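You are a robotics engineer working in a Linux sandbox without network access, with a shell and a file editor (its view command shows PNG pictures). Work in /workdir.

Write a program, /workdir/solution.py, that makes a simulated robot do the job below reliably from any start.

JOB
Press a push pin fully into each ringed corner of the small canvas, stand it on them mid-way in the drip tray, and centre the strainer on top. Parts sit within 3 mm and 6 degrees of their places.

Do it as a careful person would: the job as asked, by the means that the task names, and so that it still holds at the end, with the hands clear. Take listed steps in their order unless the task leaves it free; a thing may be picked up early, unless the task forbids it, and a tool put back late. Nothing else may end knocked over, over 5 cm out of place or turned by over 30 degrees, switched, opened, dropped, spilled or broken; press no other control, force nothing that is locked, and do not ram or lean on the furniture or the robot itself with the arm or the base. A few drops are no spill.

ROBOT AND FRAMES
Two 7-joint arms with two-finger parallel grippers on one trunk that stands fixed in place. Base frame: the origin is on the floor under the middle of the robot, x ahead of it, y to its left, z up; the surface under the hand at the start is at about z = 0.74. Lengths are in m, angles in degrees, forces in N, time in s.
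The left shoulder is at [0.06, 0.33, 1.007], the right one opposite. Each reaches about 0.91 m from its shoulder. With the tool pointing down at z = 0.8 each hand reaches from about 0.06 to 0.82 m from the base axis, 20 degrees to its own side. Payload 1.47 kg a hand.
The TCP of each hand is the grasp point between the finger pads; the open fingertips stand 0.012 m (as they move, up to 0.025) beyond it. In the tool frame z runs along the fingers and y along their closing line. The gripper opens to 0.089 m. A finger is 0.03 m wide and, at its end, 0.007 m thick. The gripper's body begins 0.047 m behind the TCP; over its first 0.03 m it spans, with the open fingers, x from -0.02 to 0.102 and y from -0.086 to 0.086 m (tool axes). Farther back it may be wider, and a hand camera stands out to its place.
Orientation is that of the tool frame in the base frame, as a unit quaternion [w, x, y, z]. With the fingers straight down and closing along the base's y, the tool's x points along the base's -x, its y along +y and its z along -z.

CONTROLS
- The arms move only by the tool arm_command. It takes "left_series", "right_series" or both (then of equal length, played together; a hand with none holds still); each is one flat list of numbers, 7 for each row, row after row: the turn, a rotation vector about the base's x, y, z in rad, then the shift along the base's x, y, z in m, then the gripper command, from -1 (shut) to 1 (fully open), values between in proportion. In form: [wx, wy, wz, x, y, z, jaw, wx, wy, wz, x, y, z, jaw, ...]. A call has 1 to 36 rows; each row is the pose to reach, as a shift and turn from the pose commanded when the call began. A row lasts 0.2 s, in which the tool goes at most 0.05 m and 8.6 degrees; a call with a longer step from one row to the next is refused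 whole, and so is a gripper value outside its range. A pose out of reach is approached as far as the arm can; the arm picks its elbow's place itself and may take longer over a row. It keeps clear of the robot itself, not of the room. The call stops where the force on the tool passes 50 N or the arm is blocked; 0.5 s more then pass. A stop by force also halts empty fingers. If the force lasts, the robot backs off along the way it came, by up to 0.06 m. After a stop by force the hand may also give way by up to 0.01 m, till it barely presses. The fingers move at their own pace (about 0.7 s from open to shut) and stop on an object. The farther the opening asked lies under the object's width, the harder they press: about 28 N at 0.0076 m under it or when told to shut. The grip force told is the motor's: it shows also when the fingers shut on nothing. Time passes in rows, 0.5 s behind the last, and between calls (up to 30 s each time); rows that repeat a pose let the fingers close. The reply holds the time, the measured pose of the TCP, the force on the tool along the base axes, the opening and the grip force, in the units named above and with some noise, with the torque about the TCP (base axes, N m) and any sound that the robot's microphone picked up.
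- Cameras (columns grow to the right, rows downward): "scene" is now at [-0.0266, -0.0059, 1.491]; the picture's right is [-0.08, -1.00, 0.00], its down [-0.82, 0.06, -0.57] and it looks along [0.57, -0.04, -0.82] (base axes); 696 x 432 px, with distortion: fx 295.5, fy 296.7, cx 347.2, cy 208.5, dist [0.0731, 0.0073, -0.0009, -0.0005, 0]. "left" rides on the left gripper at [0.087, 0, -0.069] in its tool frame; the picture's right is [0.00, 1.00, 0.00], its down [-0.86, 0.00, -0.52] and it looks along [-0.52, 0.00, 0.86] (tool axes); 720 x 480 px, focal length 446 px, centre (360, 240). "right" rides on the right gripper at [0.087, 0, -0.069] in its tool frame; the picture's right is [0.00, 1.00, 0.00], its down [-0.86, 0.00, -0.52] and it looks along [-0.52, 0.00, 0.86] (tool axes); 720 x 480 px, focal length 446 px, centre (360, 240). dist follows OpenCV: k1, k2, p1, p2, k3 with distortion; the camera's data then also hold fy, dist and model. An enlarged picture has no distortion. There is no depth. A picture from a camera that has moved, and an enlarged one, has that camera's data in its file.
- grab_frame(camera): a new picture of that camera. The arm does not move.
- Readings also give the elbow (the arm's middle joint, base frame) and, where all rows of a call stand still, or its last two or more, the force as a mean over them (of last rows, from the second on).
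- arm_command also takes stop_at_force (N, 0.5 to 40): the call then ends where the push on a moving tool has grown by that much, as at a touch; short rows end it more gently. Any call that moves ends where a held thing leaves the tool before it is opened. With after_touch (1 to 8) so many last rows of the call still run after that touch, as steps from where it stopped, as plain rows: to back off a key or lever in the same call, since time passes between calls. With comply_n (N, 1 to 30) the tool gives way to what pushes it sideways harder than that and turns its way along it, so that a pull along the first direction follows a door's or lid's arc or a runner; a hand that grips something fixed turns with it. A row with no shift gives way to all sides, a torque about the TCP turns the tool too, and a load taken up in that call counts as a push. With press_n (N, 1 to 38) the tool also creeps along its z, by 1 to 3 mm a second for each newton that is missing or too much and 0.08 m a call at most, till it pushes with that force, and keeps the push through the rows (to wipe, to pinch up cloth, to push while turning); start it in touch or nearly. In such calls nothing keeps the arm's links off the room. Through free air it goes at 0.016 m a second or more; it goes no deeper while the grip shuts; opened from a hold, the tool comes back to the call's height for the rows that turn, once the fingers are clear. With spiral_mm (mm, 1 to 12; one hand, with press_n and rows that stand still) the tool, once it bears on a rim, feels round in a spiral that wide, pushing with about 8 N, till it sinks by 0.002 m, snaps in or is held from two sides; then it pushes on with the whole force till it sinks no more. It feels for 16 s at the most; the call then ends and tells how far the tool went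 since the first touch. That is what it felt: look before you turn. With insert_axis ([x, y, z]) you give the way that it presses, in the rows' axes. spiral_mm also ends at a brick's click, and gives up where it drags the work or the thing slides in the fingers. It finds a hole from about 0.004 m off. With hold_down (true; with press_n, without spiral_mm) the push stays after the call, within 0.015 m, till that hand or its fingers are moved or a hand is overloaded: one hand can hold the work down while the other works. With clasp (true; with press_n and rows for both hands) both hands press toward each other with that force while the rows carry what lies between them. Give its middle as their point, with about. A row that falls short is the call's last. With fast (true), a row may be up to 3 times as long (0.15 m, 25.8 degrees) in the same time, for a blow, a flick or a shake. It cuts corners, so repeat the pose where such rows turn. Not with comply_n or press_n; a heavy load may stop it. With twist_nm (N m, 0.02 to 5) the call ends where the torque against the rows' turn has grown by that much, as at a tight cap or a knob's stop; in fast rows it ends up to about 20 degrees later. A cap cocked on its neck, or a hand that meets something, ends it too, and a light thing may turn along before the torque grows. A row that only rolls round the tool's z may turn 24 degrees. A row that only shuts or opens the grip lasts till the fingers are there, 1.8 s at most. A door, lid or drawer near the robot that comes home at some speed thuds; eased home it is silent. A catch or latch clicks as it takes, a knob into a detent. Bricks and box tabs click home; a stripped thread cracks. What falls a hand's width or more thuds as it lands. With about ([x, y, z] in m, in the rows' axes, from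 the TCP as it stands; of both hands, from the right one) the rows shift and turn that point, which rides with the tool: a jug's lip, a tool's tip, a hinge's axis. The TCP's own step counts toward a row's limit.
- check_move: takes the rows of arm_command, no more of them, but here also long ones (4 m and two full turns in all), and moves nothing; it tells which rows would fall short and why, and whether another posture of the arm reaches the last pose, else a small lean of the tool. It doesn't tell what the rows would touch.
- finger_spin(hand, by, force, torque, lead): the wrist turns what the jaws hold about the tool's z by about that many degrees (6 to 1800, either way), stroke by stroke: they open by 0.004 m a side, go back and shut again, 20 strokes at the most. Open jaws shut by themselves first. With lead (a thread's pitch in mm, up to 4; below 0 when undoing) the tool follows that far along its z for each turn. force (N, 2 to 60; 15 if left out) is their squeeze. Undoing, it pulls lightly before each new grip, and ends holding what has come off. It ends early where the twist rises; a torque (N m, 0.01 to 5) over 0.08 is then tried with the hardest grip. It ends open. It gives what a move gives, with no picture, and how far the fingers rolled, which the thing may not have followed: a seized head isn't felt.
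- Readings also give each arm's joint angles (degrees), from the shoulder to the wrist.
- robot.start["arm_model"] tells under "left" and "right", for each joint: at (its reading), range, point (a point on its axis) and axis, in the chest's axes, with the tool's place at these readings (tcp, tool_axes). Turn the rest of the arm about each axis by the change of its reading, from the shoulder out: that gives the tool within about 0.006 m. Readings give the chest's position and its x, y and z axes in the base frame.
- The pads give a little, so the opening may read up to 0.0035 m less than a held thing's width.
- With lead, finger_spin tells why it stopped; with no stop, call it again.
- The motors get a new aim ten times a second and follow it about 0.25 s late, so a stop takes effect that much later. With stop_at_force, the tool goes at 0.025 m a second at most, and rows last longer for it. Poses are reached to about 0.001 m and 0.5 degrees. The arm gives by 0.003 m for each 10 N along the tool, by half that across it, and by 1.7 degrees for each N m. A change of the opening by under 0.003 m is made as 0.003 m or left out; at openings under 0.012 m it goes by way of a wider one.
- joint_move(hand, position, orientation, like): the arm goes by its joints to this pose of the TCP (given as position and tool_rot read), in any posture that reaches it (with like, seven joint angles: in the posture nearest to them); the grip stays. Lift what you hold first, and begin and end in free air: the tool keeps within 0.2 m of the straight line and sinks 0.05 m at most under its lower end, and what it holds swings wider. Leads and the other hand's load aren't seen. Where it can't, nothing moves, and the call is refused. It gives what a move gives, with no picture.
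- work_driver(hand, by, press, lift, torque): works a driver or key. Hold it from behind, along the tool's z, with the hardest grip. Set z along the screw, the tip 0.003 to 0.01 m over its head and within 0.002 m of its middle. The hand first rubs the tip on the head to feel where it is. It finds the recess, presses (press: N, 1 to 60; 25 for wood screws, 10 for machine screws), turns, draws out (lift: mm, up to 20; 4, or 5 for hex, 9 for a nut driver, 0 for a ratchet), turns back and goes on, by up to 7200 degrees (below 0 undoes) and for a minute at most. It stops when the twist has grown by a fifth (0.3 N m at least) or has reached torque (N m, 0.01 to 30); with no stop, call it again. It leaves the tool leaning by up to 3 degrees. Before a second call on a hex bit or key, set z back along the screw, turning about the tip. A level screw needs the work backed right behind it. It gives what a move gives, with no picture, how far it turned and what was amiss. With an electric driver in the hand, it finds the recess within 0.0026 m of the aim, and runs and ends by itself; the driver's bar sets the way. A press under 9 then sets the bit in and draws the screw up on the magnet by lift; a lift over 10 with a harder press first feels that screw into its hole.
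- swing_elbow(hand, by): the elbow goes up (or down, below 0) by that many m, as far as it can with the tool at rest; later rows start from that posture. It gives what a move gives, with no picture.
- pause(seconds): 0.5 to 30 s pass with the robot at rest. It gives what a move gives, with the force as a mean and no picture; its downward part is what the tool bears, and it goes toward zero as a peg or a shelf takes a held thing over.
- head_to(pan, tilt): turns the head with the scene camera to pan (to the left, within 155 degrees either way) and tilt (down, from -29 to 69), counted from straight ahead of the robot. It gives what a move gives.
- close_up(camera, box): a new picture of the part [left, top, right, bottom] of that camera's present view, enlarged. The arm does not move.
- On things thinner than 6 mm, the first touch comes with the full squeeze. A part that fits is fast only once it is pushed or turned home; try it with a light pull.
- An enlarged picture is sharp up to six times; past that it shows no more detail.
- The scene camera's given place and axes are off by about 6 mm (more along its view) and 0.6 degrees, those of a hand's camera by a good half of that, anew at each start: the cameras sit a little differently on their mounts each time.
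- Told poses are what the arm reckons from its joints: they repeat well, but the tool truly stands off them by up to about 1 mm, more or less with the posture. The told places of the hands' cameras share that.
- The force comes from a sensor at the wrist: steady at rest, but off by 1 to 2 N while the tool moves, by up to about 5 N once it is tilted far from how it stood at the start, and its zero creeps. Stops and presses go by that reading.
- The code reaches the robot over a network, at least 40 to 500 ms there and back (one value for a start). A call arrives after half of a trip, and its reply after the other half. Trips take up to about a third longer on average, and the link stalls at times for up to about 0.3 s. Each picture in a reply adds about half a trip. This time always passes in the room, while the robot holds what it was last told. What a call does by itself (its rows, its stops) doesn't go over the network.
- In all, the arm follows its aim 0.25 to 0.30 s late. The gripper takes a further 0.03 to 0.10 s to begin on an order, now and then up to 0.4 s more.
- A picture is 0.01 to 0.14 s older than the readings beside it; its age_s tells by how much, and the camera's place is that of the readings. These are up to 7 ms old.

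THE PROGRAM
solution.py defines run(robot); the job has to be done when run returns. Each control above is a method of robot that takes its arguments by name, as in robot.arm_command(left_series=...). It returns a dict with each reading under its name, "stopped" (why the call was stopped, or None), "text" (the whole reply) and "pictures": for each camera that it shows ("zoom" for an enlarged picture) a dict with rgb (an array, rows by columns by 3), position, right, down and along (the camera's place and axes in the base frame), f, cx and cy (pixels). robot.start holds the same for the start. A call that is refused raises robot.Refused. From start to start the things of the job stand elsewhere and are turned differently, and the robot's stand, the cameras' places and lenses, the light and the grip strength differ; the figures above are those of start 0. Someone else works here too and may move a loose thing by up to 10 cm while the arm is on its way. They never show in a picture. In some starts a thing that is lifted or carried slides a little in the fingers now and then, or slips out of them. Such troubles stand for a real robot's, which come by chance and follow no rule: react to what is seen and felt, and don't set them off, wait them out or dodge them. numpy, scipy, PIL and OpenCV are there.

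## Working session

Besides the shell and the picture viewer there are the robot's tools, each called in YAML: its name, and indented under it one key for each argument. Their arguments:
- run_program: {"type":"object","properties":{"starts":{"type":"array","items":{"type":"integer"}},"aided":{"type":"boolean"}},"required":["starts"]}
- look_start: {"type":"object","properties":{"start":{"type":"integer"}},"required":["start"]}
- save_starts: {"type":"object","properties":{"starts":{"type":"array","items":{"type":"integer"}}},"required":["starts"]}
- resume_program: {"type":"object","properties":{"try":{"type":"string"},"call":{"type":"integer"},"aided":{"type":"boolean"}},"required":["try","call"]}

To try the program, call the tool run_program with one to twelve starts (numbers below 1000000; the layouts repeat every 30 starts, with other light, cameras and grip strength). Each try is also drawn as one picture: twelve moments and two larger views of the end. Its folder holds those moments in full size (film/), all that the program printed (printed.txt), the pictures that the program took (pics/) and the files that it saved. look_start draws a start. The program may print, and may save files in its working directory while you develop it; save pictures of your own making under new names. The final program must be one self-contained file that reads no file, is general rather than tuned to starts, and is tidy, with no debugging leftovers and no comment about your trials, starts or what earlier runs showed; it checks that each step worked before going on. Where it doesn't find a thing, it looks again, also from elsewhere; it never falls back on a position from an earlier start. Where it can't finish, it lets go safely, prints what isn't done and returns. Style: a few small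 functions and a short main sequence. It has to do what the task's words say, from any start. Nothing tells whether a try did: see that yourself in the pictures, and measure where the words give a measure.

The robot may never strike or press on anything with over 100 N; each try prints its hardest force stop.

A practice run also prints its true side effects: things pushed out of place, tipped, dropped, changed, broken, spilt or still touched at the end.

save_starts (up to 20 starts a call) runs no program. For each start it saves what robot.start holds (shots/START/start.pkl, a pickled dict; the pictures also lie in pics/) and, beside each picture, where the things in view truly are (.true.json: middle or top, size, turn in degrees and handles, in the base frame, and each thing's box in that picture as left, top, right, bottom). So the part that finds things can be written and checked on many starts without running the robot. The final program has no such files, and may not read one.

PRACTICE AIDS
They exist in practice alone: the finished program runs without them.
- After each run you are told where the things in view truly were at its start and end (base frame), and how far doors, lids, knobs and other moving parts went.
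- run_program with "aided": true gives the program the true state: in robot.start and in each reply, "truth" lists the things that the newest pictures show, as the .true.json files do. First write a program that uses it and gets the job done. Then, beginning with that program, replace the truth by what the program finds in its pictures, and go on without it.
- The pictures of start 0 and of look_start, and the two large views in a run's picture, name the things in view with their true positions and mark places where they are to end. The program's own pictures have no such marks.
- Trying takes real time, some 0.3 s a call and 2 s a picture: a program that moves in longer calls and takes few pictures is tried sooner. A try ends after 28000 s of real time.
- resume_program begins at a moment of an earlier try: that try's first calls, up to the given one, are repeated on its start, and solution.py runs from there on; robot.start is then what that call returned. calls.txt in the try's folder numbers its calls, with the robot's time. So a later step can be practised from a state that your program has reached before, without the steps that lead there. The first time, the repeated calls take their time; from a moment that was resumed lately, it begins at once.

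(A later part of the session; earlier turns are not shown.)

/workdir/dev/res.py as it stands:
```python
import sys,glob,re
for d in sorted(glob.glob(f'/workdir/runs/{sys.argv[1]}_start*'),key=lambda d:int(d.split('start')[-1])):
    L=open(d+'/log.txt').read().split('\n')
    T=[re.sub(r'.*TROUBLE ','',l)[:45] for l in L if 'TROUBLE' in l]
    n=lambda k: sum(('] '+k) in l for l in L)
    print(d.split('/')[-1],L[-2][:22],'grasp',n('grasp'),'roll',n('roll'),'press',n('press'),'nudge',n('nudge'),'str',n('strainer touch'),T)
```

run_program:
  starts: [42,43,44,45,46,47,48,49,50,51,52,53]
  aided: false

```text
start 42: the program ran to its end; ended at 868 s after 485 calls; force stops 0; side effects: none; picture: runs/049_start42/film.png
truly, at the start (base frame, m): small white canvas middle [0.411, -0.023, 0.748], turned -1.0 degrees; pouring strainer middle [0.653, -0.138, 0.757], turned 50.0 degrees; large push pin middle [0.328, 0.18, 0.747], turned -136.0 degrees; large push pin middle [0.587, 0.127, 0.751], turned -87.0 degrees; large push pin middle [0.649, 0.096, 0.751], turned 145.0 degrees; large push pin middle [0.516, 0.064, 0.747], turned -105.0 degrees; canvas leaflet middle [0.552, 0.308, 0.873], turned 1.0 degrees; cork block middle [0.435, 0.097, 0.75], turned 0.0 degrees; drip tray middle [0.655, 0.052, 0.747], turned 0.0 degrees
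truly, at the end (base frame, m): small white canvas middle [0.654, 0.053, 0.773], turned 0.0 degrees; pouring strainer middle [0.655, 0.053, 0.798], turned 65.0 degrees; large push pin middle [0.593, 0.116, 0.759], turned 48.0 degrees; large push pin middle [0.592, -0.008, 0.758], turned 85.0 degrees; large push pin middle [0.716, -0.009, 0.759], turned 21.0 degrees; large push pin middle [0.717, 0.115, 0.759], turned -156.0 degrees; canvas leaflet middle [0.552, 0.308, 0.873], turned 1.0 degrees; cork block middle [0.435, 0.097, 0.75], turned 0.0 degrees
Mishap: a pin is no longer where it was.
Mishap: a pin is no longer where it was.

start 43: the program ran to its end; ended at 730 s after 505 calls; force stops 0; side effects: none; picture: runs/049_start43/film.png
truly, at the start (base frame, m): small white canvas middle [0.398, -0.054, 0.748], turned -2.0 degrees; pouring strainer middle [0.654, -0.144, 0.757], turned -173.0 degrees; large push pin middle [0.413, -0.151, 0.747], turned 106.0 degrees; large push pin middle [0.477, 0.153, 0.747], turned -146.0 degrees; large push pin middle [0.45, 0.167, 0.747], turned 126.0 degrees; large push pin middle [0.525, 0.119, 0.751], turned -178.0 degrees; canvas leaflet middle [0.523, 0.318, 0.873], turned -2.0 degrees; cork block middle [0.385, 0.097, 0.75], turned 0.0 degrees; drip tray middle [0.605, 0.052, 0.747], turned 0.0 degrees
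truly, at the end (base frame, m): small white canvas middle [0.606, 0.051, 0.773], turned 90.0 degrees; pouring strainer middle [0.606, 0.052, 0.799], turned -156.0 degrees; large push pin middle [0.668, -0.011, 0.759], turned -88.0 degrees; large push pin middle [0.545, 0.114, 0.758], turned -63.0 degrees; large push pin middle [0.668, 0.113, 0.759], turned -74.0 degrees; large push pin middle [0.544, -0.01, 0.759], turned 104.0 degrees; canvas leaflet middle [0.523, 0.318, 0.873], turned -2.0 degrees; cork block middle [0.385, 0.097, 0.75], turned 0.0 degrees

start 44: the program ran to its end; ended at 606 s after 450 calls; force stops 0; side effects: none; picture: runs/049_start44/film.png
truly, at the start (base frame, m): small white canvas middle [0.407, -0.064, 0.748], turned 29.0 degrees; pouring strainer middle [0.543, -0.207, 0.757], turned 71.0 degrees; large push pin middle [0.548, 0.028, 0.747], turned -171.0 degrees; large push pin middle [0.436, 0.105, 0.747], turned -120.0 degrees; large push pin middle [0.508, 0.181, 0.747], turned -86.0 degrees; large push pin middle [0.613, 0.15, 0.747], turned 68.0 degrees; drip tray middle [0.677, -0.108, 0.747], turned -45.0 degrees; cork block middle [0.553, 0.079, 0.75], turned -45.0 degrees
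truly, at the end (base frame, m): small white canvas middle [0.676, -0.109, 0.773], turned 45.0 degrees; pouring strainer middle [0.675, -0.109, 0.799], turned 77.0 degrees; large push pin middle [0.676, -0.021, 0.759], turned -31.0 degrees; large push pin middle [0.764, -0.109, 0.759], turned 85.0 degrees; large push pin middle [0.588, -0.109, 0.759], turned 96.0 degrees; large push pin middle [0.676, -0.197, 0.758], turned -99.0 degrees

start 45: the program ran to its end; ended at 612 s after 405 calls; force stops 0; side effects: none; picture: runs/049_start45/film.png
truly, at the start (base frame, m): small white canvas middle [0.444, 0.057, 0.748], turned 141.0 degrees; pouring strainer middle [0.64, -0.27, 0.757], turned 52.0 degrees; large push pin middle [0.707, 0.049, 0.751], turned 100.0 degrees; large push pin middle [0.52, 0.231, 0.747], turned -92.0 degrees; large push pin middle [0.652, 0.039, 0.751], turned -159.0 degrees; large push pin middle [0.503, -0.177, 0.747], turned 166.0 degrees; cork block middle [0.553, 0.15, 0.75], turned -45.0 degrees; drip tray middle [0.677, -0.038, 0.747], turned -45.0 degrees; canvas leaflet middle [0.814, 0.223, 0.873], turned -53.0 degrees
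truly, at the end (base frame, m): small white canvas middle [0.677, -0.038, 0.773], turned -134.0 degrees; pouring strainer middle [0.676, -0.038, 0.798], turned 76.0 degrees; large push pin middle [0.676, 0.05, 0.758], turned 25.0 degrees; large push pin middle [0.765, -0.037, 0.759], turned 92.0 degrees; large push pin middle [0.589, -0.039, 0.759], turned 11.0 degrees; large push pin middle [0.678, -0.126, 0.759], turned 45.0 degrees; cork block middle [0.553, 0.15, 0.75], turned -45.0 degrees

start 46: the program ran to its end; ended at 741 s after 446 calls; force stops 0; side effects: none; picture: runs/049_start46/film.png
truly, at the start (base frame, m): small white canvas middle [0.431, -0.025, 0.748], turned -165.0 degrees; pouring strainer middle [0.598, -0.083, 0.757], turned 24.0 degrees; large push pin middle [0.36, 0.22, 0.747], turned 28.0 degrees; large push pin middle [0.521, 0.188, 0.747], turned -18.0 degrees; large push pin middle [0.6, 0.047, 0.751], turned -45.0 degrees; large push pin middle [0.637, 0.022, 0.751], turned -180.0 degrees; canvas leaflet middle [0.552, 0.407, 0.873], turned -5.0 degrees; cork block middle [0.435, 0.147, 0.75], turned 0.0 degrees; drip tray middle [0.655, 0.102, 0.747], turned 0.0 degrees
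truly, at the end (base frame, m): small white canvas middle [0.654, 0.102, 0.773], turned -90.0 degrees; pouring strainer middle [0.655, 0.101, 0.799], turned 40.0 degrees; large push pin middle [0.592, 0.04, 0.758], turned 105.0 degrees; canvas leaflet middle [0.552, 0.407, 0.873], turned -5.0 degrees; cork block middle [0.435, 0.147, 0.75], turned 0.0 degrees
Mishap: a pin is no longer where it was.

start 47: the program ran to its end; ended at 953 s after 584 calls; force stops 0; side effects: none; picture: runs/049_start47/film.png
truly, at the start (base frame, m): small white canvas middle [0.438, 0.0, 0.748], turned 1.0 degrees; pouring strainer middle [0.645, -0.076, 0.757], turned 110.0 degrees; large push pin middle [0.455, 0.2, 0.747], turned 46.0 degrees; large push pin middle [0.666, 0.017, 0.751], turned 169.0 degrees; large push pin middle [0.567, 0.124, 0.753], turned -90.0 degrees; large push pin middle [0.506, 0.11, 0.754], turned -12.0 degrees; cork block middle [0.435, 0.147, 0.75], turned 0.0 degrees; canvas leaflet middle [0.578, 0.383, 0.873], turned -2.0 degrees; drip tray middle [0.655, 0.102, 0.747], turned 0.0 degrees
truly, at the end (base frame, m): small white canvas middle [0.657, 0.103, 0.773], turned 90.0 degrees; pouring strainer middle [0.645, -0.076, 0.757], turned 110.0 degrees; large push pin middle [0.595, 0.165, 0.759], turned 120.0 degrees; canvas leaflet middle [0.578, 0.383, 0.873], turned -2.0 degrees; cork block middle [0.435, 0.147, 0.75], turned 0.0 degrees
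Mishap: only 3 of the four pins are in.
Mishap: the left hand can't reach its place.
Mishap: the left hand can't reach its place.
Mishap: the left hand can't reach its place.
Mishap: the left hand can't reach its place.
Mishap: the left hand can't reach its place.
Mishap: the left hand can't reach its place.
Mishap: the left hand can't reach its place.
Mishap: the left hand can't reach its place.
Mishap: the left hand can't reach its place.
Mishap: the left hand can't reach its place.
Not done: the canvas with the strainer on top doesn't stand in the middle of the tray.

start 48: the program ran to its end; ended at 596 s after 434 calls; force stops 0; side effects: none; picture: runs/049_start48/film.png
truly, at the start (base frame, m): small white canvas middle [0.373, -0.049, 0.748], turned 137.0 degrees; pouring strainer middle [0.624, -0.152, 0.757], turned -8.0 degrees; large push pin middle [0.476, 0.164, 0.747], turned -50.0 degrees; large push pin middle [0.534, 0.13, 0.751], turned 94.0 degrees; large push pin middle [0.481, -0.091, 0.747], turned -87.0 degrees; large push pin middle [0.588, -0.026, 0.751], turned -70.0 degrees; canvas leaflet middle [0.501, 0.346, 0.873], turned 1.0 degrees; cork block middle [0.385, 0.097, 0.75], turned 0.0 degrees; drip tray middle [0.605, 0.052, 0.747], turned 0.0 degrees
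truly, at the end (base frame, m): small white canvas middle [0.604, 0.052, 0.773], turned -89.0 degrees; pouring strainer middle [0.606, 0.053, 0.798], turned 8.0 degrees; large push pin middle [0.543, -0.01, 0.758], turned 52.0 degrees; large push pin middle [0.542, 0.114, 0.759], turned -131.0 degrees; large push pin middle [0.667, -0.009, 0.759], turned 146.0 degrees; large push pin middle [0.665, 0.115, 0.759], turned -111.0 degrees; canvas leaflet middle [0.501, 0.346, 0.873], turned 1.0 degrees; cork block middle [0.385, 0.098, 0.75], turned 0.0 degrees
Mishap: the left arm was held up on its way (stopped (left hand): the held thing left the tool; the commanded pose is now the measured one).

start 49: the program ran to its end; ended at 593 s after 389 calls; force stops 0; side effects: none; picture: runs/049_start49/film.png
truly, at the start (base frame, m): small white canvas middle [0.476, -0.043, 0.748], turned 11.0 degrees; pouring strainer middle [0.712, -0.057, 0.757], turned -119.0 degrees; large push pin middle [0.603, -0.099, 0.747], turned 34.0 degrees; large push pin middle [0.571, 0.098, 0.747], turned 87.0 degrees; large push pin middle [0.61, 0.016, 0.758], turned -79.0 degrees; large push pin middle [0.454, 0.254, 0.747], turned 129.0 degrees; cork block middle [0.485, 0.147, 0.75], turned 0.0 degrees; canvas leaflet middle [0.639, 0.395, 0.873], turned 1.0 degrees; drip tray middle [0.705, 0.102, 0.747], turned 0.0 degrees
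truly, at the end (base frame, m): small white canvas middle [0.704, 0.103, 0.773], turned 90.0 degrees; pouring strainer middle [0.704, 0.102, 0.798], turned -108.0 degrees; canvas leaflet middle [0.639, 0.395, 0.873], turned 1.0 degrees; cork block middle [0.485, 0.147, 0.75], turned 0.0 degrees

start 50: the program ran to its end; ended at 639 s after 442 calls; force stops 0; side effects: none; picture: runs/049_start50/film.png
truly, at the start (base frame, m): small white canvas middle [0.429, -0.027, 0.748], turned 136.0 degrees; pouring strainer middle [0.553, -0.212, 0.757], turned 151.0 degrees; large push pin middle [0.584, 0.217, 0.747], turned 156.0 degrees; large push pin middle [0.596, 0.159, 0.747], turned -176.0 degrees; large push pin middle [0.538, -0.147, 0.747], turned -167.0 degrees; large push pin middle [0.496, -0.091, 0.747], turned 160.0 degrees; cork block middle [0.553, 0.079, 0.75], turned -45.0 degrees; canvas leaflet middle [0.853, 0.129, 0.873], turned -50.0 degrees
truly, at the end (base frame, m): small white canvas middle [0.676, -0.108, 0.773], turned -135.0 degrees; pouring strainer middle [0.676, -0.107, 0.798], turned 157.0 degrees; large push pin middle [0.588, -0.108, 0.758], turned 8.0 degrees; large push pin middle [0.676, -0.195, 0.759], turned 10.0 degrees; large push pin middle [0.676, -0.02, 0.759], turned 19.0 degrees; large push pin middle [0.763, -0.107, 0.759], turned 8.0 degrees
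Mishap: a pin is no longer where it was.

start 51: the program ran to its end; ended at 525 s after 387 calls; force stops 0; side effects: none; picture: runs/049_start51/film.png
truly, at the start (base frame, m): small white canvas middle [0.424, 0.034, 0.748], turned -109.0 degrees; pouring strainer middle [0.511, -0.116, 0.757], turned 175.0 degrees; large push pin middle [0.637, -0.073, 0.751], turned -79.0 degrees; large push pin middle [0.523, 0.247, 0.747], turned 10.0 degrees; large push pin middle [0.633, 0.027, 0.751], turned -138.0 degrees; large push pin middle [0.623, 0.171, 0.747], turned 26.0 degrees; cork block middle [0.553, 0.15, 0.75], turned -45.0 degrees; medium divider middle [0.776, -0.291, 0.775], turned -45.0 degrees; drip tray middle [0.677, -0.038, 0.747], turned -45.0 degrees; short divider middle [0.799, -0.269, 0.775], turned -45.0 degrees; medium divider middle [0.822, -0.246, 0.775], turned -45.0 degrees; slotted block middle [0.822, -0.246, 0.751], turned -45.0 degrees; short divider middle [0.844, -0.224, 0.775], turned -45.0 degrees; long divider middle [0.867, -0.201, 0.775], turned -45.0 degrees; canvas leaflet middle [0.842, 0.181, 0.873], turned -50.0 degrees
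truly, at the end (base frame, m): small white canvas middle [0.677, -0.039, 0.773], turned -135.0 degrees; pouring strainer middle [0.677, -0.039, 0.799], turned 175.0 degrees; large push pin middle [0.765, -0.039, 0.759], turned 28.0 degrees; large push pin middle [0.677, 0.049, 0.759], turned 133.0 degrees; large push pin middle [0.59, -0.039, 0.759], turned -146.0 degrees; large push pin middle [0.677, -0.127, 0.759], turned 125.0 degrees; cork block middle [0.553, 0.15, 0.75], turned -45.0 degrees

start 52: the program ran to its end; ended at 708 s after 499 calls; force stops 0; side effects: none; picture: runs/049_start52/film.png
truly, at the start (base frame, m): small white canvas middle [0.383, -0.022, 0.748], turned 75.0 degrees; pouring strainer middle [0.648, -0.07, 0.757], turned -116.0 degrees; large push pin middle [0.589, -0.089, 0.747], turned -178.0 degrees; large push pin middle [0.514, -0.026, 0.747], turned -129.0 degrees; large push pin middle [0.299, 0.215, 0.747], turned -52.0 degrees; large push pin middle [0.365, 0.093, 0.747], turned -175.0 degrees; canvas leaflet middle [0.572, 0.378, 0.873], turned 9.0 degrees; cork block middle [0.385, 0.147, 0.75], turned 0.0 degrees; drip tray middle [0.605, 0.102, 0.747], turned 0.0 degrees
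truly, at the end (base frame, m): small white canvas middle [0.604, 0.098, 0.774], turned 0.0 degrees; pouring strainer middle [0.604, 0.1, 0.799], turned -116.0 degrees; canvas leaflet middle [0.572, 0.378, 0.873], turned 9.0 degrees; cork block middle [0.385, 0.147, 0.75], turned 0.0 degrees
Mishap: the right arm was held up on its way (stopped (right hand): the held thing left the tool; the commanded pose is now the measured one).

start 53: the program ran to its end; ended at 656 s after 432 calls; force stops 0; side effects: none; picture: runs/049_start53/film.png
truly, at the start (base frame, m): small white canvas middle [0.467, -0.046, 0.748], turned -8.0 degrees; pouring strainer middle [0.843, -0.125, 0.757], turned 140.0 degrees; large push pin middle [0.432, 0.173, 0.747], turned -61.0 degrees; large push pin middle [0.622, -0.083, 0.747], turned -65.0 degrees; large push pin middle [0.409, 0.165, 0.747], turned -4.0 degrees; large push pin middle [0.498, -0.172, 0.747], turned 49.0 degrees; canvas leaflet middle [0.63, 0.324, 0.873], turned 1.0 degrees; cork block middle [0.485, 0.097, 0.75], turned 0.0 degrees; drip tray middle [0.705, 0.052, 0.747], turned 0.0 degrees
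truly, at the end (base frame, m): small white canvas middle [0.708, 0.046, 0.773], turned 92.0 degrees; pouring strainer middle [0.708, 0.047, 0.798], turned 156.0 degrees; large push pin middle [0.767, 0.11, 0.759], turned 121.0 degrees; large push pin middle [0.648, -0.018, 0.759], turned 84.0 degrees; large push pin middle [0.644, 0.106, 0.758], turned 115.0 degrees; large push pin middle [0.772, -0.014, 0.759], turned -179.0 degrees; canvas leaflet middle [0.63, 0.324, 0.873], turned 1.0 degrees; cork block middle [0.485, 0.097, 0.75], turned 0.0 degrees
```

```bash
cd /workdir; wc -l src/*.py dev/note.py; cat dev/mk.sh; python3 dev/res.py 049
```

```text
   123 src/10_head.py
   222 src/20_robot.py
   241 src/30_vision.py
   167 src/35_pinvision.py
    85 src/37_held.py
   126 src/40_room.py
   265 src/45_worker.py
    87 src/50_grasp.py
   313 src/60_pins.py
   281 src/70_canvas.py
   106 src/75_centre.py
    88 src/80_strainer.py
    38 src/90_main.py
    65 dev/note.py
  2207 total
cd /workdir; cat src/*.py dev/note.py $1 > solution.py; python3 -m pyflakes solution.py 2>/dev/null || python3 -c "import ast;ast.parse(open('solution.py').read())"
049_start42 [485 868s r682] END grasp 8 roll 0 press 4 nudge 2 str 1 ['a pin is no longer where it was', 'a pin is no longer where it was']
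049_start43 [505 730s r622] END grasp 7 roll 0 press 4 nudge 5 str 3 []
049_start44 [450 606s r521] END grasp 5 roll 0 press 4 nudge 8 str 1 []
049_start45 [405 612s r546] END grasp 5 roll 0 press 4 nudge 1 str 1 []
049_start46 [446 741s r602] END grasp 7 roll 0 press 4 nudge 1 str 1 ['a pin is no longer where it was']
049_start47 [584 952s r785] END grasp 6 roll 0 press 4 nudge 1 str 0 ['only 3 of the four pins are in', "the left hand can't reach its place", "the left hand can't reach its place", "the left hand can't reach its place", "the left hand can't reach its place", "the left hand can't reach its place", "the left hand can't reach its place", "the left hand can't reach its place", "the left hand can't reach its place", "the left hand can't reach its place", "the left hand can't reach its place"]
049_start48 [434 596s r537] END grasp 6 roll 0 press 4 nudge 0 str 1 ['the left arm was held up on its way (stopped ']
049_start49 [389 592s r510] END grasp 4 roll 0 press 4 nudge 4 str 1 []
049_start50 [442 639s r568] END grasp 7 roll 0 press 4 nudge 1 str 1 ['a pin is no longer where it was']
049_start51 [387 525s r465] END grasp 5 roll 0 press 4 nudge 1 str 1 []
049_start52 [499 708s r589] END grasp 5 roll 0 press 7 nudge 1 str 1 ['the right arm was held up on its way (stopped']
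049_start53 [432 656s r567] END grasp 6 roll 0 press 5 nudge 1 str 1 []
```

```bash
cd /workdir; cat src/10_head.py src/20_robot.py
```

```text
"""Press four push pins into a canvas, stand it in the drip tray and put the strainer on top."""
from contextlib import contextmanager, suppress
from dataclasses import dataclass, field, replace
from functools import cached_property, partial
from itertools import product

import cv2
import numpy as np
from scipy import ndimage
from scipy.optimize import least_squares
from scipy.spatial.transform import Rotation

HANDS = ("left", "right")
SIDE = {"left": 1.0, "right": -1.0}
SHOULDER = {hand: np.array([0.06, 0.33 * SIDE[hand], 1.007]) for hand in HANDS}
CAMERA_IN_TOOL = np.array([0.087, 0.0, -0.069])
CAMERA_TILT = 31.2
FULL_OPENING = 0.089
FINGER_HALF, FINGER_THICK, TIP = 0.0155, 0.007, 0.025
PLAY, APPROACH, HOVER, PRESS_STEP = 0.004, 0.06, 0.03, 0.0015
MAX_LEAN = 33
MAX_STRETCH = 0.643
# The table may stand against a wall on the left, with little room for the arm.
WALL_Y, MAX_ELBOW_Y, ARM_BULK = 0.5, 0.352, 0.125
UP = np.array([0.0, 0.0, 1.0])

TABLE = 0.74
CANVAS_HALF, CANVAS_THICK, FABRIC, OPENING_HALF, RING_OFFSET = 0.075, 0.017, 0.002, 0.0485, 0.062
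TRAY_HALF, TRAY_HEIGHT, TRAY_FLOOR, TRAY_WALL = 0.105, 0.014, 0.004, 0.006
CORK_HALF, CORK_HEIGHT = (0.075, 0.022), 0.020
STRAINER_RADIUS, STRAINER_BOWL, STRAINER_RIM, STRAINER_HEIGHT, KNOB = 0.029, 0.0245, 0.0203, 0.034, 0.012
LEAFLET_HALF, LEAFLET_DEPTH, LEAFLET_HEIGHT = 0.21, 0.19, 0.265
PIN_LENGTH, PIN_RADIUS, NEEDLE = 0.020, 0.0075, 0.009
FRONT = TABLE + TRAY_FLOOR + PIN_LENGTH + CANVAS_THICK
# Collar, waist and head of a pin: from, to (along the needle, from its root) and radius.
PIN_PARTS = ((-0.003, 0.0, 0.0075), (-0.017, -0.003, 0.0052), (-0.020, -0.017, 0.007))
WORK_MIDDLE, WORK_HALF = np.array([0.57, 0.0, TABLE]), 0.36
# Rounds of looking over the table: how the cameras are turned, and where each looks.
SURVEYS = ((0, {"right": [(0.42, -0.06), (0.68, -0.16)], "left": [(0.68, 0.08), (0.45, 0.16)]}),
           (40, {"right": [(0.55, -0.25), (0.75, -0.05)], "left": [(0.55, 0.05)]}))
CORNERS = np.array([[1, 1, 0], [-1, 1, 0], [-1, -1, 0], [1, -1, 0]])


class Trouble(Exception):
    """A step did not work out."""


# ---------------------------------------------------------------- geometry

def unit(v):
    return np.asarray(v, float) / np.linalg.norm(v, axis=-1, keepdims=True)


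def turn(axis, degrees):
    return Rotation.from_rotvec(unit(axis) * np.radians(degrees)).as_matrix()


def level(degrees):
    """The horizontal unit vector with this heading."""
    radians = np.radians(degrees)
    return np.stack([np.cos(radians), np.sin(radians), 0 * radians], -1)


def heading(v):
    return np.degrees(np.arctan2(v[1], v[0]))


def angle(a, b):
    return np.degrees(np.arccos(np.clip(unit(a) @ unit(b), -1, 1)))


def wrap(degrees, period=360):
    return (degrees + period / 2) % period - period / 2


def at_height(p, z):
    return np.array([p[0], p[1], z])


def swing(a, b):
    """The shortest rotation that takes direction a to direction b."""
    axis = np.cross(a, b)
    return turn(axis, angle(a, b)) if np.linalg.norm(axis) > 1e-9 else np.eye(3)


def frame(z, x):
    """Axes with this z and with x as near to the given one as can be."""
    z = unit(z)
    y = unit(np.cross(z, x))
    return np.column_stack([np.cross(y, z), y, z])


def square_to(z):
    """Any axes with this z."""
    return frame(z, level(0) if abs(z[2]) > 0.95 else UP)


def grid(*ranges, step):
    """Points that fill a box, at most `step` apart."""
    ticks = [np.linspace(a, b, int(np.ceil(abs(b - a) / step - 1e-6)) + 1) for a, b in ranges]
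    return np.stack(np.meshgrid(*ticks), -1).reshape(-1, len(ranges))


def pointing(camera_heading, lean=0.0):
    """Tool axes: fingers down, leaning by `lean` toward the side where the camera stands out."""
    out = level(camera_heading)
    return frame(np.sin(np.radians(lean)) * out - np.cos(np.radians(lean)) * UP, out + 1e-3 * lean * UP)


def other(hand):
    return HANDS[1 - HANDS.index(hand)]


def bearing(hand, p):
    return heading(p - SHOULDER[hand])


def stretch(hand, p, axes):
    """How far the wrist is from the shoulder at this pose; the arm is straight at 0.649 m."""
    back = SHOULDER[hand] - (p - 0.247 * axes[:, 2])
    along = back @ axes[:, 2]
    return np.hypot(along, np.linalg.norm(back - along * axes[:, 2]) - 0.076)


# ---------------------------------------------------------------- the robot

class View:
    """A picture with its camera's place and axes (right, down, along)."""

    def __init__(self, picture, correction=np.zeros(6)):
        self.picture = picture
        self.rgb = picture["rgb"].astype(np.float32)
        axes = Rotation.from_matrix(np.column_stack([picture[k] for k in ("right", "down", "along")]))
        self.place = picture["position"] + axes.apply(correction[:3])
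        self.axes = (axes * Rotation.from_rotvec(correction[3:])).as_matrix()
        self.focal = picture["f"]
        self.centre = np.array([picture["cx"], picture["cy"]]) - 0.5

    def pixel(self, points):
        local = (points - self.place) @ self.axes
        return self.centre + self.focal * local[..., :2] / np.maximum(local[..., 2:], 1e-3)

    def ray(self, pixels):
        flat = (np.asarray(pixels, float) - self.centre) / self.focal
        return flat @ self.axes[:, :2].T + self.axes[:, 2]

    def on_level(self, pixels, z):
        ray = self.ray(pixels)
        return self.place + ray * (z - self.place[2]) / ray[..., 2:]

    def past_fingers(self):
        """The picture with NaN where the open fingers may hide the scene."""
        if self.focal > 600:
            return self.rgb
        rows, columns = np.indices(self.rgb.shape[:2])
        across = np.abs(columns - self.centre[0]) / self.focal
        hidden = ((rows - self.centre[1]) / self.focal > 0.12) & (across > 0.3)
        dark = cv2.dilate((self.rgb.max(2) < 62).astype(np.uint8), np.ones((7, 7))) > 0
        return np.where((hidden & dark)[..., None], np.float32(np.nan), self.rgb)

    def sample(self, image, points):
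        """The image's values where these points are seen; NaN outside of the picture."""
        u, v = np.moveaxis(self.pixel(points).astype(np.float32), -1, 0)
        return cv2.remap(image, u, v, cv2.INTER_LINEAR, borderValue=(np.nan,) * 3)


class Arm:
    """Kinematics of one arm, from the model that the robot gives."""

    def __init__(self, hand, start):
        model = start["arm_model"][hand]
        self.hand = hand
        self.zero = np.array(model["at"])
        self.limits = np.array(model["range"]).T + [[6], [-6]]
        self.points = np.array(model["point"] + [model["tcp"]]) + start["chest position"]
        self.joint_axes = unit(model["axis"])
        self.tool = Rotation.from_matrix(np.array(model["tool_axes"]).T).as_matrix()

    def chain(self, joints):
        """The joints' places with the TCP last, the joints' axes, and the tool's axes."""
        turns = Rotation.from_rotvec(self.joint_axes * np.radians(joints - self.zero)[:, None]).as_matrix()
        points, axes, total = [self.points[0]], [], np.eye(3)
        for k in range(7):
            axes.append(total @ self.joint_axes[k])
            total = total @ turns[k]
            points.append(points[-1] + total @ (self.points[k + 1] - self.points[k]))
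        return np.array(points), np.array(axes), total @ self.tool

    def pose(self, joints):
        points, _, tool = self.chain(joints)
        return points[-1], tool

    def solve(self, p, tool):
        """Joint angles for this pose with the wrist bent and the elbow as upright as the wall allows, or None."""
        if stretch(self.hand, p, tool) > MAX_STRETCH:
            return None
        toward = bearing(self.hand, p - 0.247 * tool[:, 2])
        twist = wrap(heading(swing(tool[:, 2], -UP) @ tool[:, 0]) - toward)
        joints, tuck = np.array([-SIDE[self.hand] * toward, 10, 0, 100, 0, 70, SIDE[self.hand] * twist]), 0.0
        for step in range(50):
            points, axes, now = self.chain(joints)
            error = np.r_[p - points[-1], 0.3 * Rotation.from_matrix(tool @ now.T).as_rotvec()]
            if step > 5 and np.abs(error).max() < 3e-4:
                if points[3, 1] < MAX_ELBOW_Y + 0.003:
                    return joints if abs(joints[2]) < 45 and joints[3] < 168 and joints[5] > 15 else None
                tuck = 1.0
            wanted = np.radians(np.clip(joints, *self.limits) - joints)
            firmness = np.where(np.abs(joints - self.limits).min(0) < 0.01, 3.0, 0.004)
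            wanted[2], firmness[2] = -np.radians(joints[2]), 0.008 * (1 - tuck)
            effects = np.vstack([np.cross(axes, points[-1] - points[:7]).T, 0.3 * axes.T, np.diag(firmness),
                                 tuck * np.cross(axes, points[3] - points[:7])[:, 1] * (np.arange(7) < 3)])
            change = np.linalg.lstsq(effects, np.r_[error, firmness * wanted, tuck * (MAX_ELBOW_Y - points[3, 1])],
                                     rcond=None)[0]
            joints = np.clip(joints + np.degrees(change) / max(1, np.abs(change).max() / 0.4), *self.limits)
        return None


class Body:
    """Absolute motions, grips and pictures on top of the robot's controls."""

    def __init__(self, robot):
        self.robot = robot
        self.told = dict(robot.start)
        self.arms = {hand: Arm(hand, robot.start) for hand in HANDS}
        self.opening = {hand: FULL_OPENING for hand in HANDS}
        self.correction = {hand: np.zeros(6) for hand in HANDS}

    def call(self, control, **arguments):
        reply = getattr(self.robot, control)(**arguments)
        self.told.update(reply)
        return reply

    def pose(self, hand):
        w, x, y, z = self.told[hand + "_tool_rot"]
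        return np.array(self.told[hand + "_position"]), Rotation.from_quat([x, y, z, w]).as_matrix()

    def width(self, hand):
        return self.told[hand + "_gripper_width"]

    def joints(self, hand):
        return np.array(self.told[hand + "_joint angles"])

    def force(self, hand):
        return np.array(self.told[hand + "_contact_force"])

    def play(self, paths, **options):
        """Follows {hand: [(place, axes, opening), ...]}; returns why it stopped, if it did."""
        length = max(map(len, paths.values()))
        for first in range(0, length, 36):
            series = {}
            for hand, path in paths.items():
                p0, axes0 = self.pose(hand)
                rows = []
                for p, axes, opening in (path + path[-1:] * length)[first:min(first + 36, length)]:
                    rows += [*Rotation.from_matrix(axes @ axes0.T).as_rotvec(), *(p - p0),
                             2 * opening / FULL_OPENING - 1]
                    self.opening[hand] = opening
                series[hand + "_series"] = [float(value) for value in rows]
            stopped = self.call("arm_command", **series, **options)["stopped"]
            if stopped:
                return stopped
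        return None

    def line(self, hand, p, axes=None, speed=0.15):
        """The straight path to this pose."""
        p0, axes0 = self.pose(hand)
        spin = Rotation.from_matrix((axes0 if axes is None else axes) @ axes0.T).as_rotvec()
        steps = int(max(np.linalg.norm(p - p0) / (0.2 * speed), np.degrees(np.linalg.norm(spin)) / 7)) + 1
        return [(p0 + s * (p - p0), Rotation.from_rotvec(s * spin).as_matrix() @ axes0, self.opening[hand])
                for s in np.arange(1, steps + 1) / steps]

    def go(self, hand, p, axes=None, speed=0.15):
        """A short straight move, checked for arrival."""
        axes = self.pose(hand)[1] if axes is None else axes
        for _ in range(3):
            stopped = self.play({hand: self.line(hand, p, axes, speed)})
            if self.is_at(hand, p, axes):
                return
            if stopped:
                break
        raise Trouble(f"the {hand} hand did not get to its place ({stopped or 'out of reach'})")

    def settle(self, hand, p, axes):
        """Takes out what is left of the error after a move."""
        for _ in range(3):
            if np.linalg.norm(self.pose(hand)[0] - p) > 0.0006:
                self.play({hand: [(p, axes, self.opening[hand])]})

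    def by_joints(self, hand, joints):
        """A move through free air to this posture, in legs that turn no joint very far."""
        arm, legs = self.arms[hand], int(np.abs(joints - self.joints(hand)).max() / 130) + 1
        for posture in np.linspace(self.joints(hand), joints, legs + 1)[1:]:
            p, axes = arm.pose(posture)
            x, y, z, w = Rotation.from_matrix(axes).as_quat()
            try:
                stopped = self.call("joint_move", hand=hand, position=p.tolist(), orientation=[w, x, y, z],
                                    like=posture.tolist())["stopped"]
            except self.robot.Refused:
                steps = np.linspace(self.joints(hand), posture, int(np.abs(posture - self.joints(hand)).sum() / 2.5) + 3)
                stopped = self.play({hand: [(*arm.pose(step), self.opening[hand]) for step in steps[1:]]})
            if stopped:
                raise Trouble(f"the {hand} arm was held up on its way ({stopped})")

    def is_at(self, hand, p, axes):
        now, now_axes = self.pose(hand)
        return (np.linalg.norm(now - p) < 0.002
                and Rotation.from_matrix(axes @ now_axes.T).magnitude() < np.radians(1.2))

    def shift(self, hand, by, speed=0.1):
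        self.go(hand, self.pose(hand)[0] + by, speed=speed)

    def feel(self, hand, p, force=4.0, speed=0.025):
        """Moves straight toward a place until the push has grown by this force; tells how far short it is."""
        stopped = self.play({hand: self.line(hand, p, speed=speed)}, stop_at_force=force)
        return np.linalg.norm(self.pose(hand)[0] - p) if stopped else 0.0

    def grip(self, hand, opening):
        self.play({hand: [(*self.pose(hand), opening)] * 2})
        return self.width(hand)

    def look(self, hand, at=None, zoom=6.0):
        """A picture from this hand's camera; with `at`, enlarged around that point."""
        if at is None:
            picture = self.call("grab_frame", camera=hand)["pictures"][hand]
        else:
            p, axes = self.pose(hand)
            tilt = np.radians(CAMERA_TILT)
            along = axes @ [-np.sin(tilt), 0, np.cos(tilt)]
            wide = View(dict(rgb=np.zeros(0), position=p + axes @ CAMERA_IN_TOOL, along=along,
                             right=axes[:, 1], down=np.cross(along, axes[:, 1]),
                             **{k: self.robot.start["pictures"][hand][k] for k in ("f", "cx", "cy")}),
                        self.correction[hand])
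            size = np.array(self.robot.start["pictures"][hand]["rgb"].shape[1::-1])
            half = size / 2 / zoom
            middle = np.clip(wide.pixel(at), half, size - half)
            box = [int(round(value)) for value in (*(middle - half), *(middle + half))]
            picture = self.call("close_up", camera=hand, box=box)["pictures"]["zoom"]
        return View(picture, self.correction[hand])


def camera_pose(target, distance, camera_heading, lean=CAMERA_TILT):
    """The tool's pose at which its camera looks at the target from this distance."""
    axes = pointing(camera_heading, lean)
    along = pointing(camera_heading, lean - CAMERA_TILT)[:, 2]
    return target - distance * along - axes @ CAMERA_IN_TOOL, axes
```

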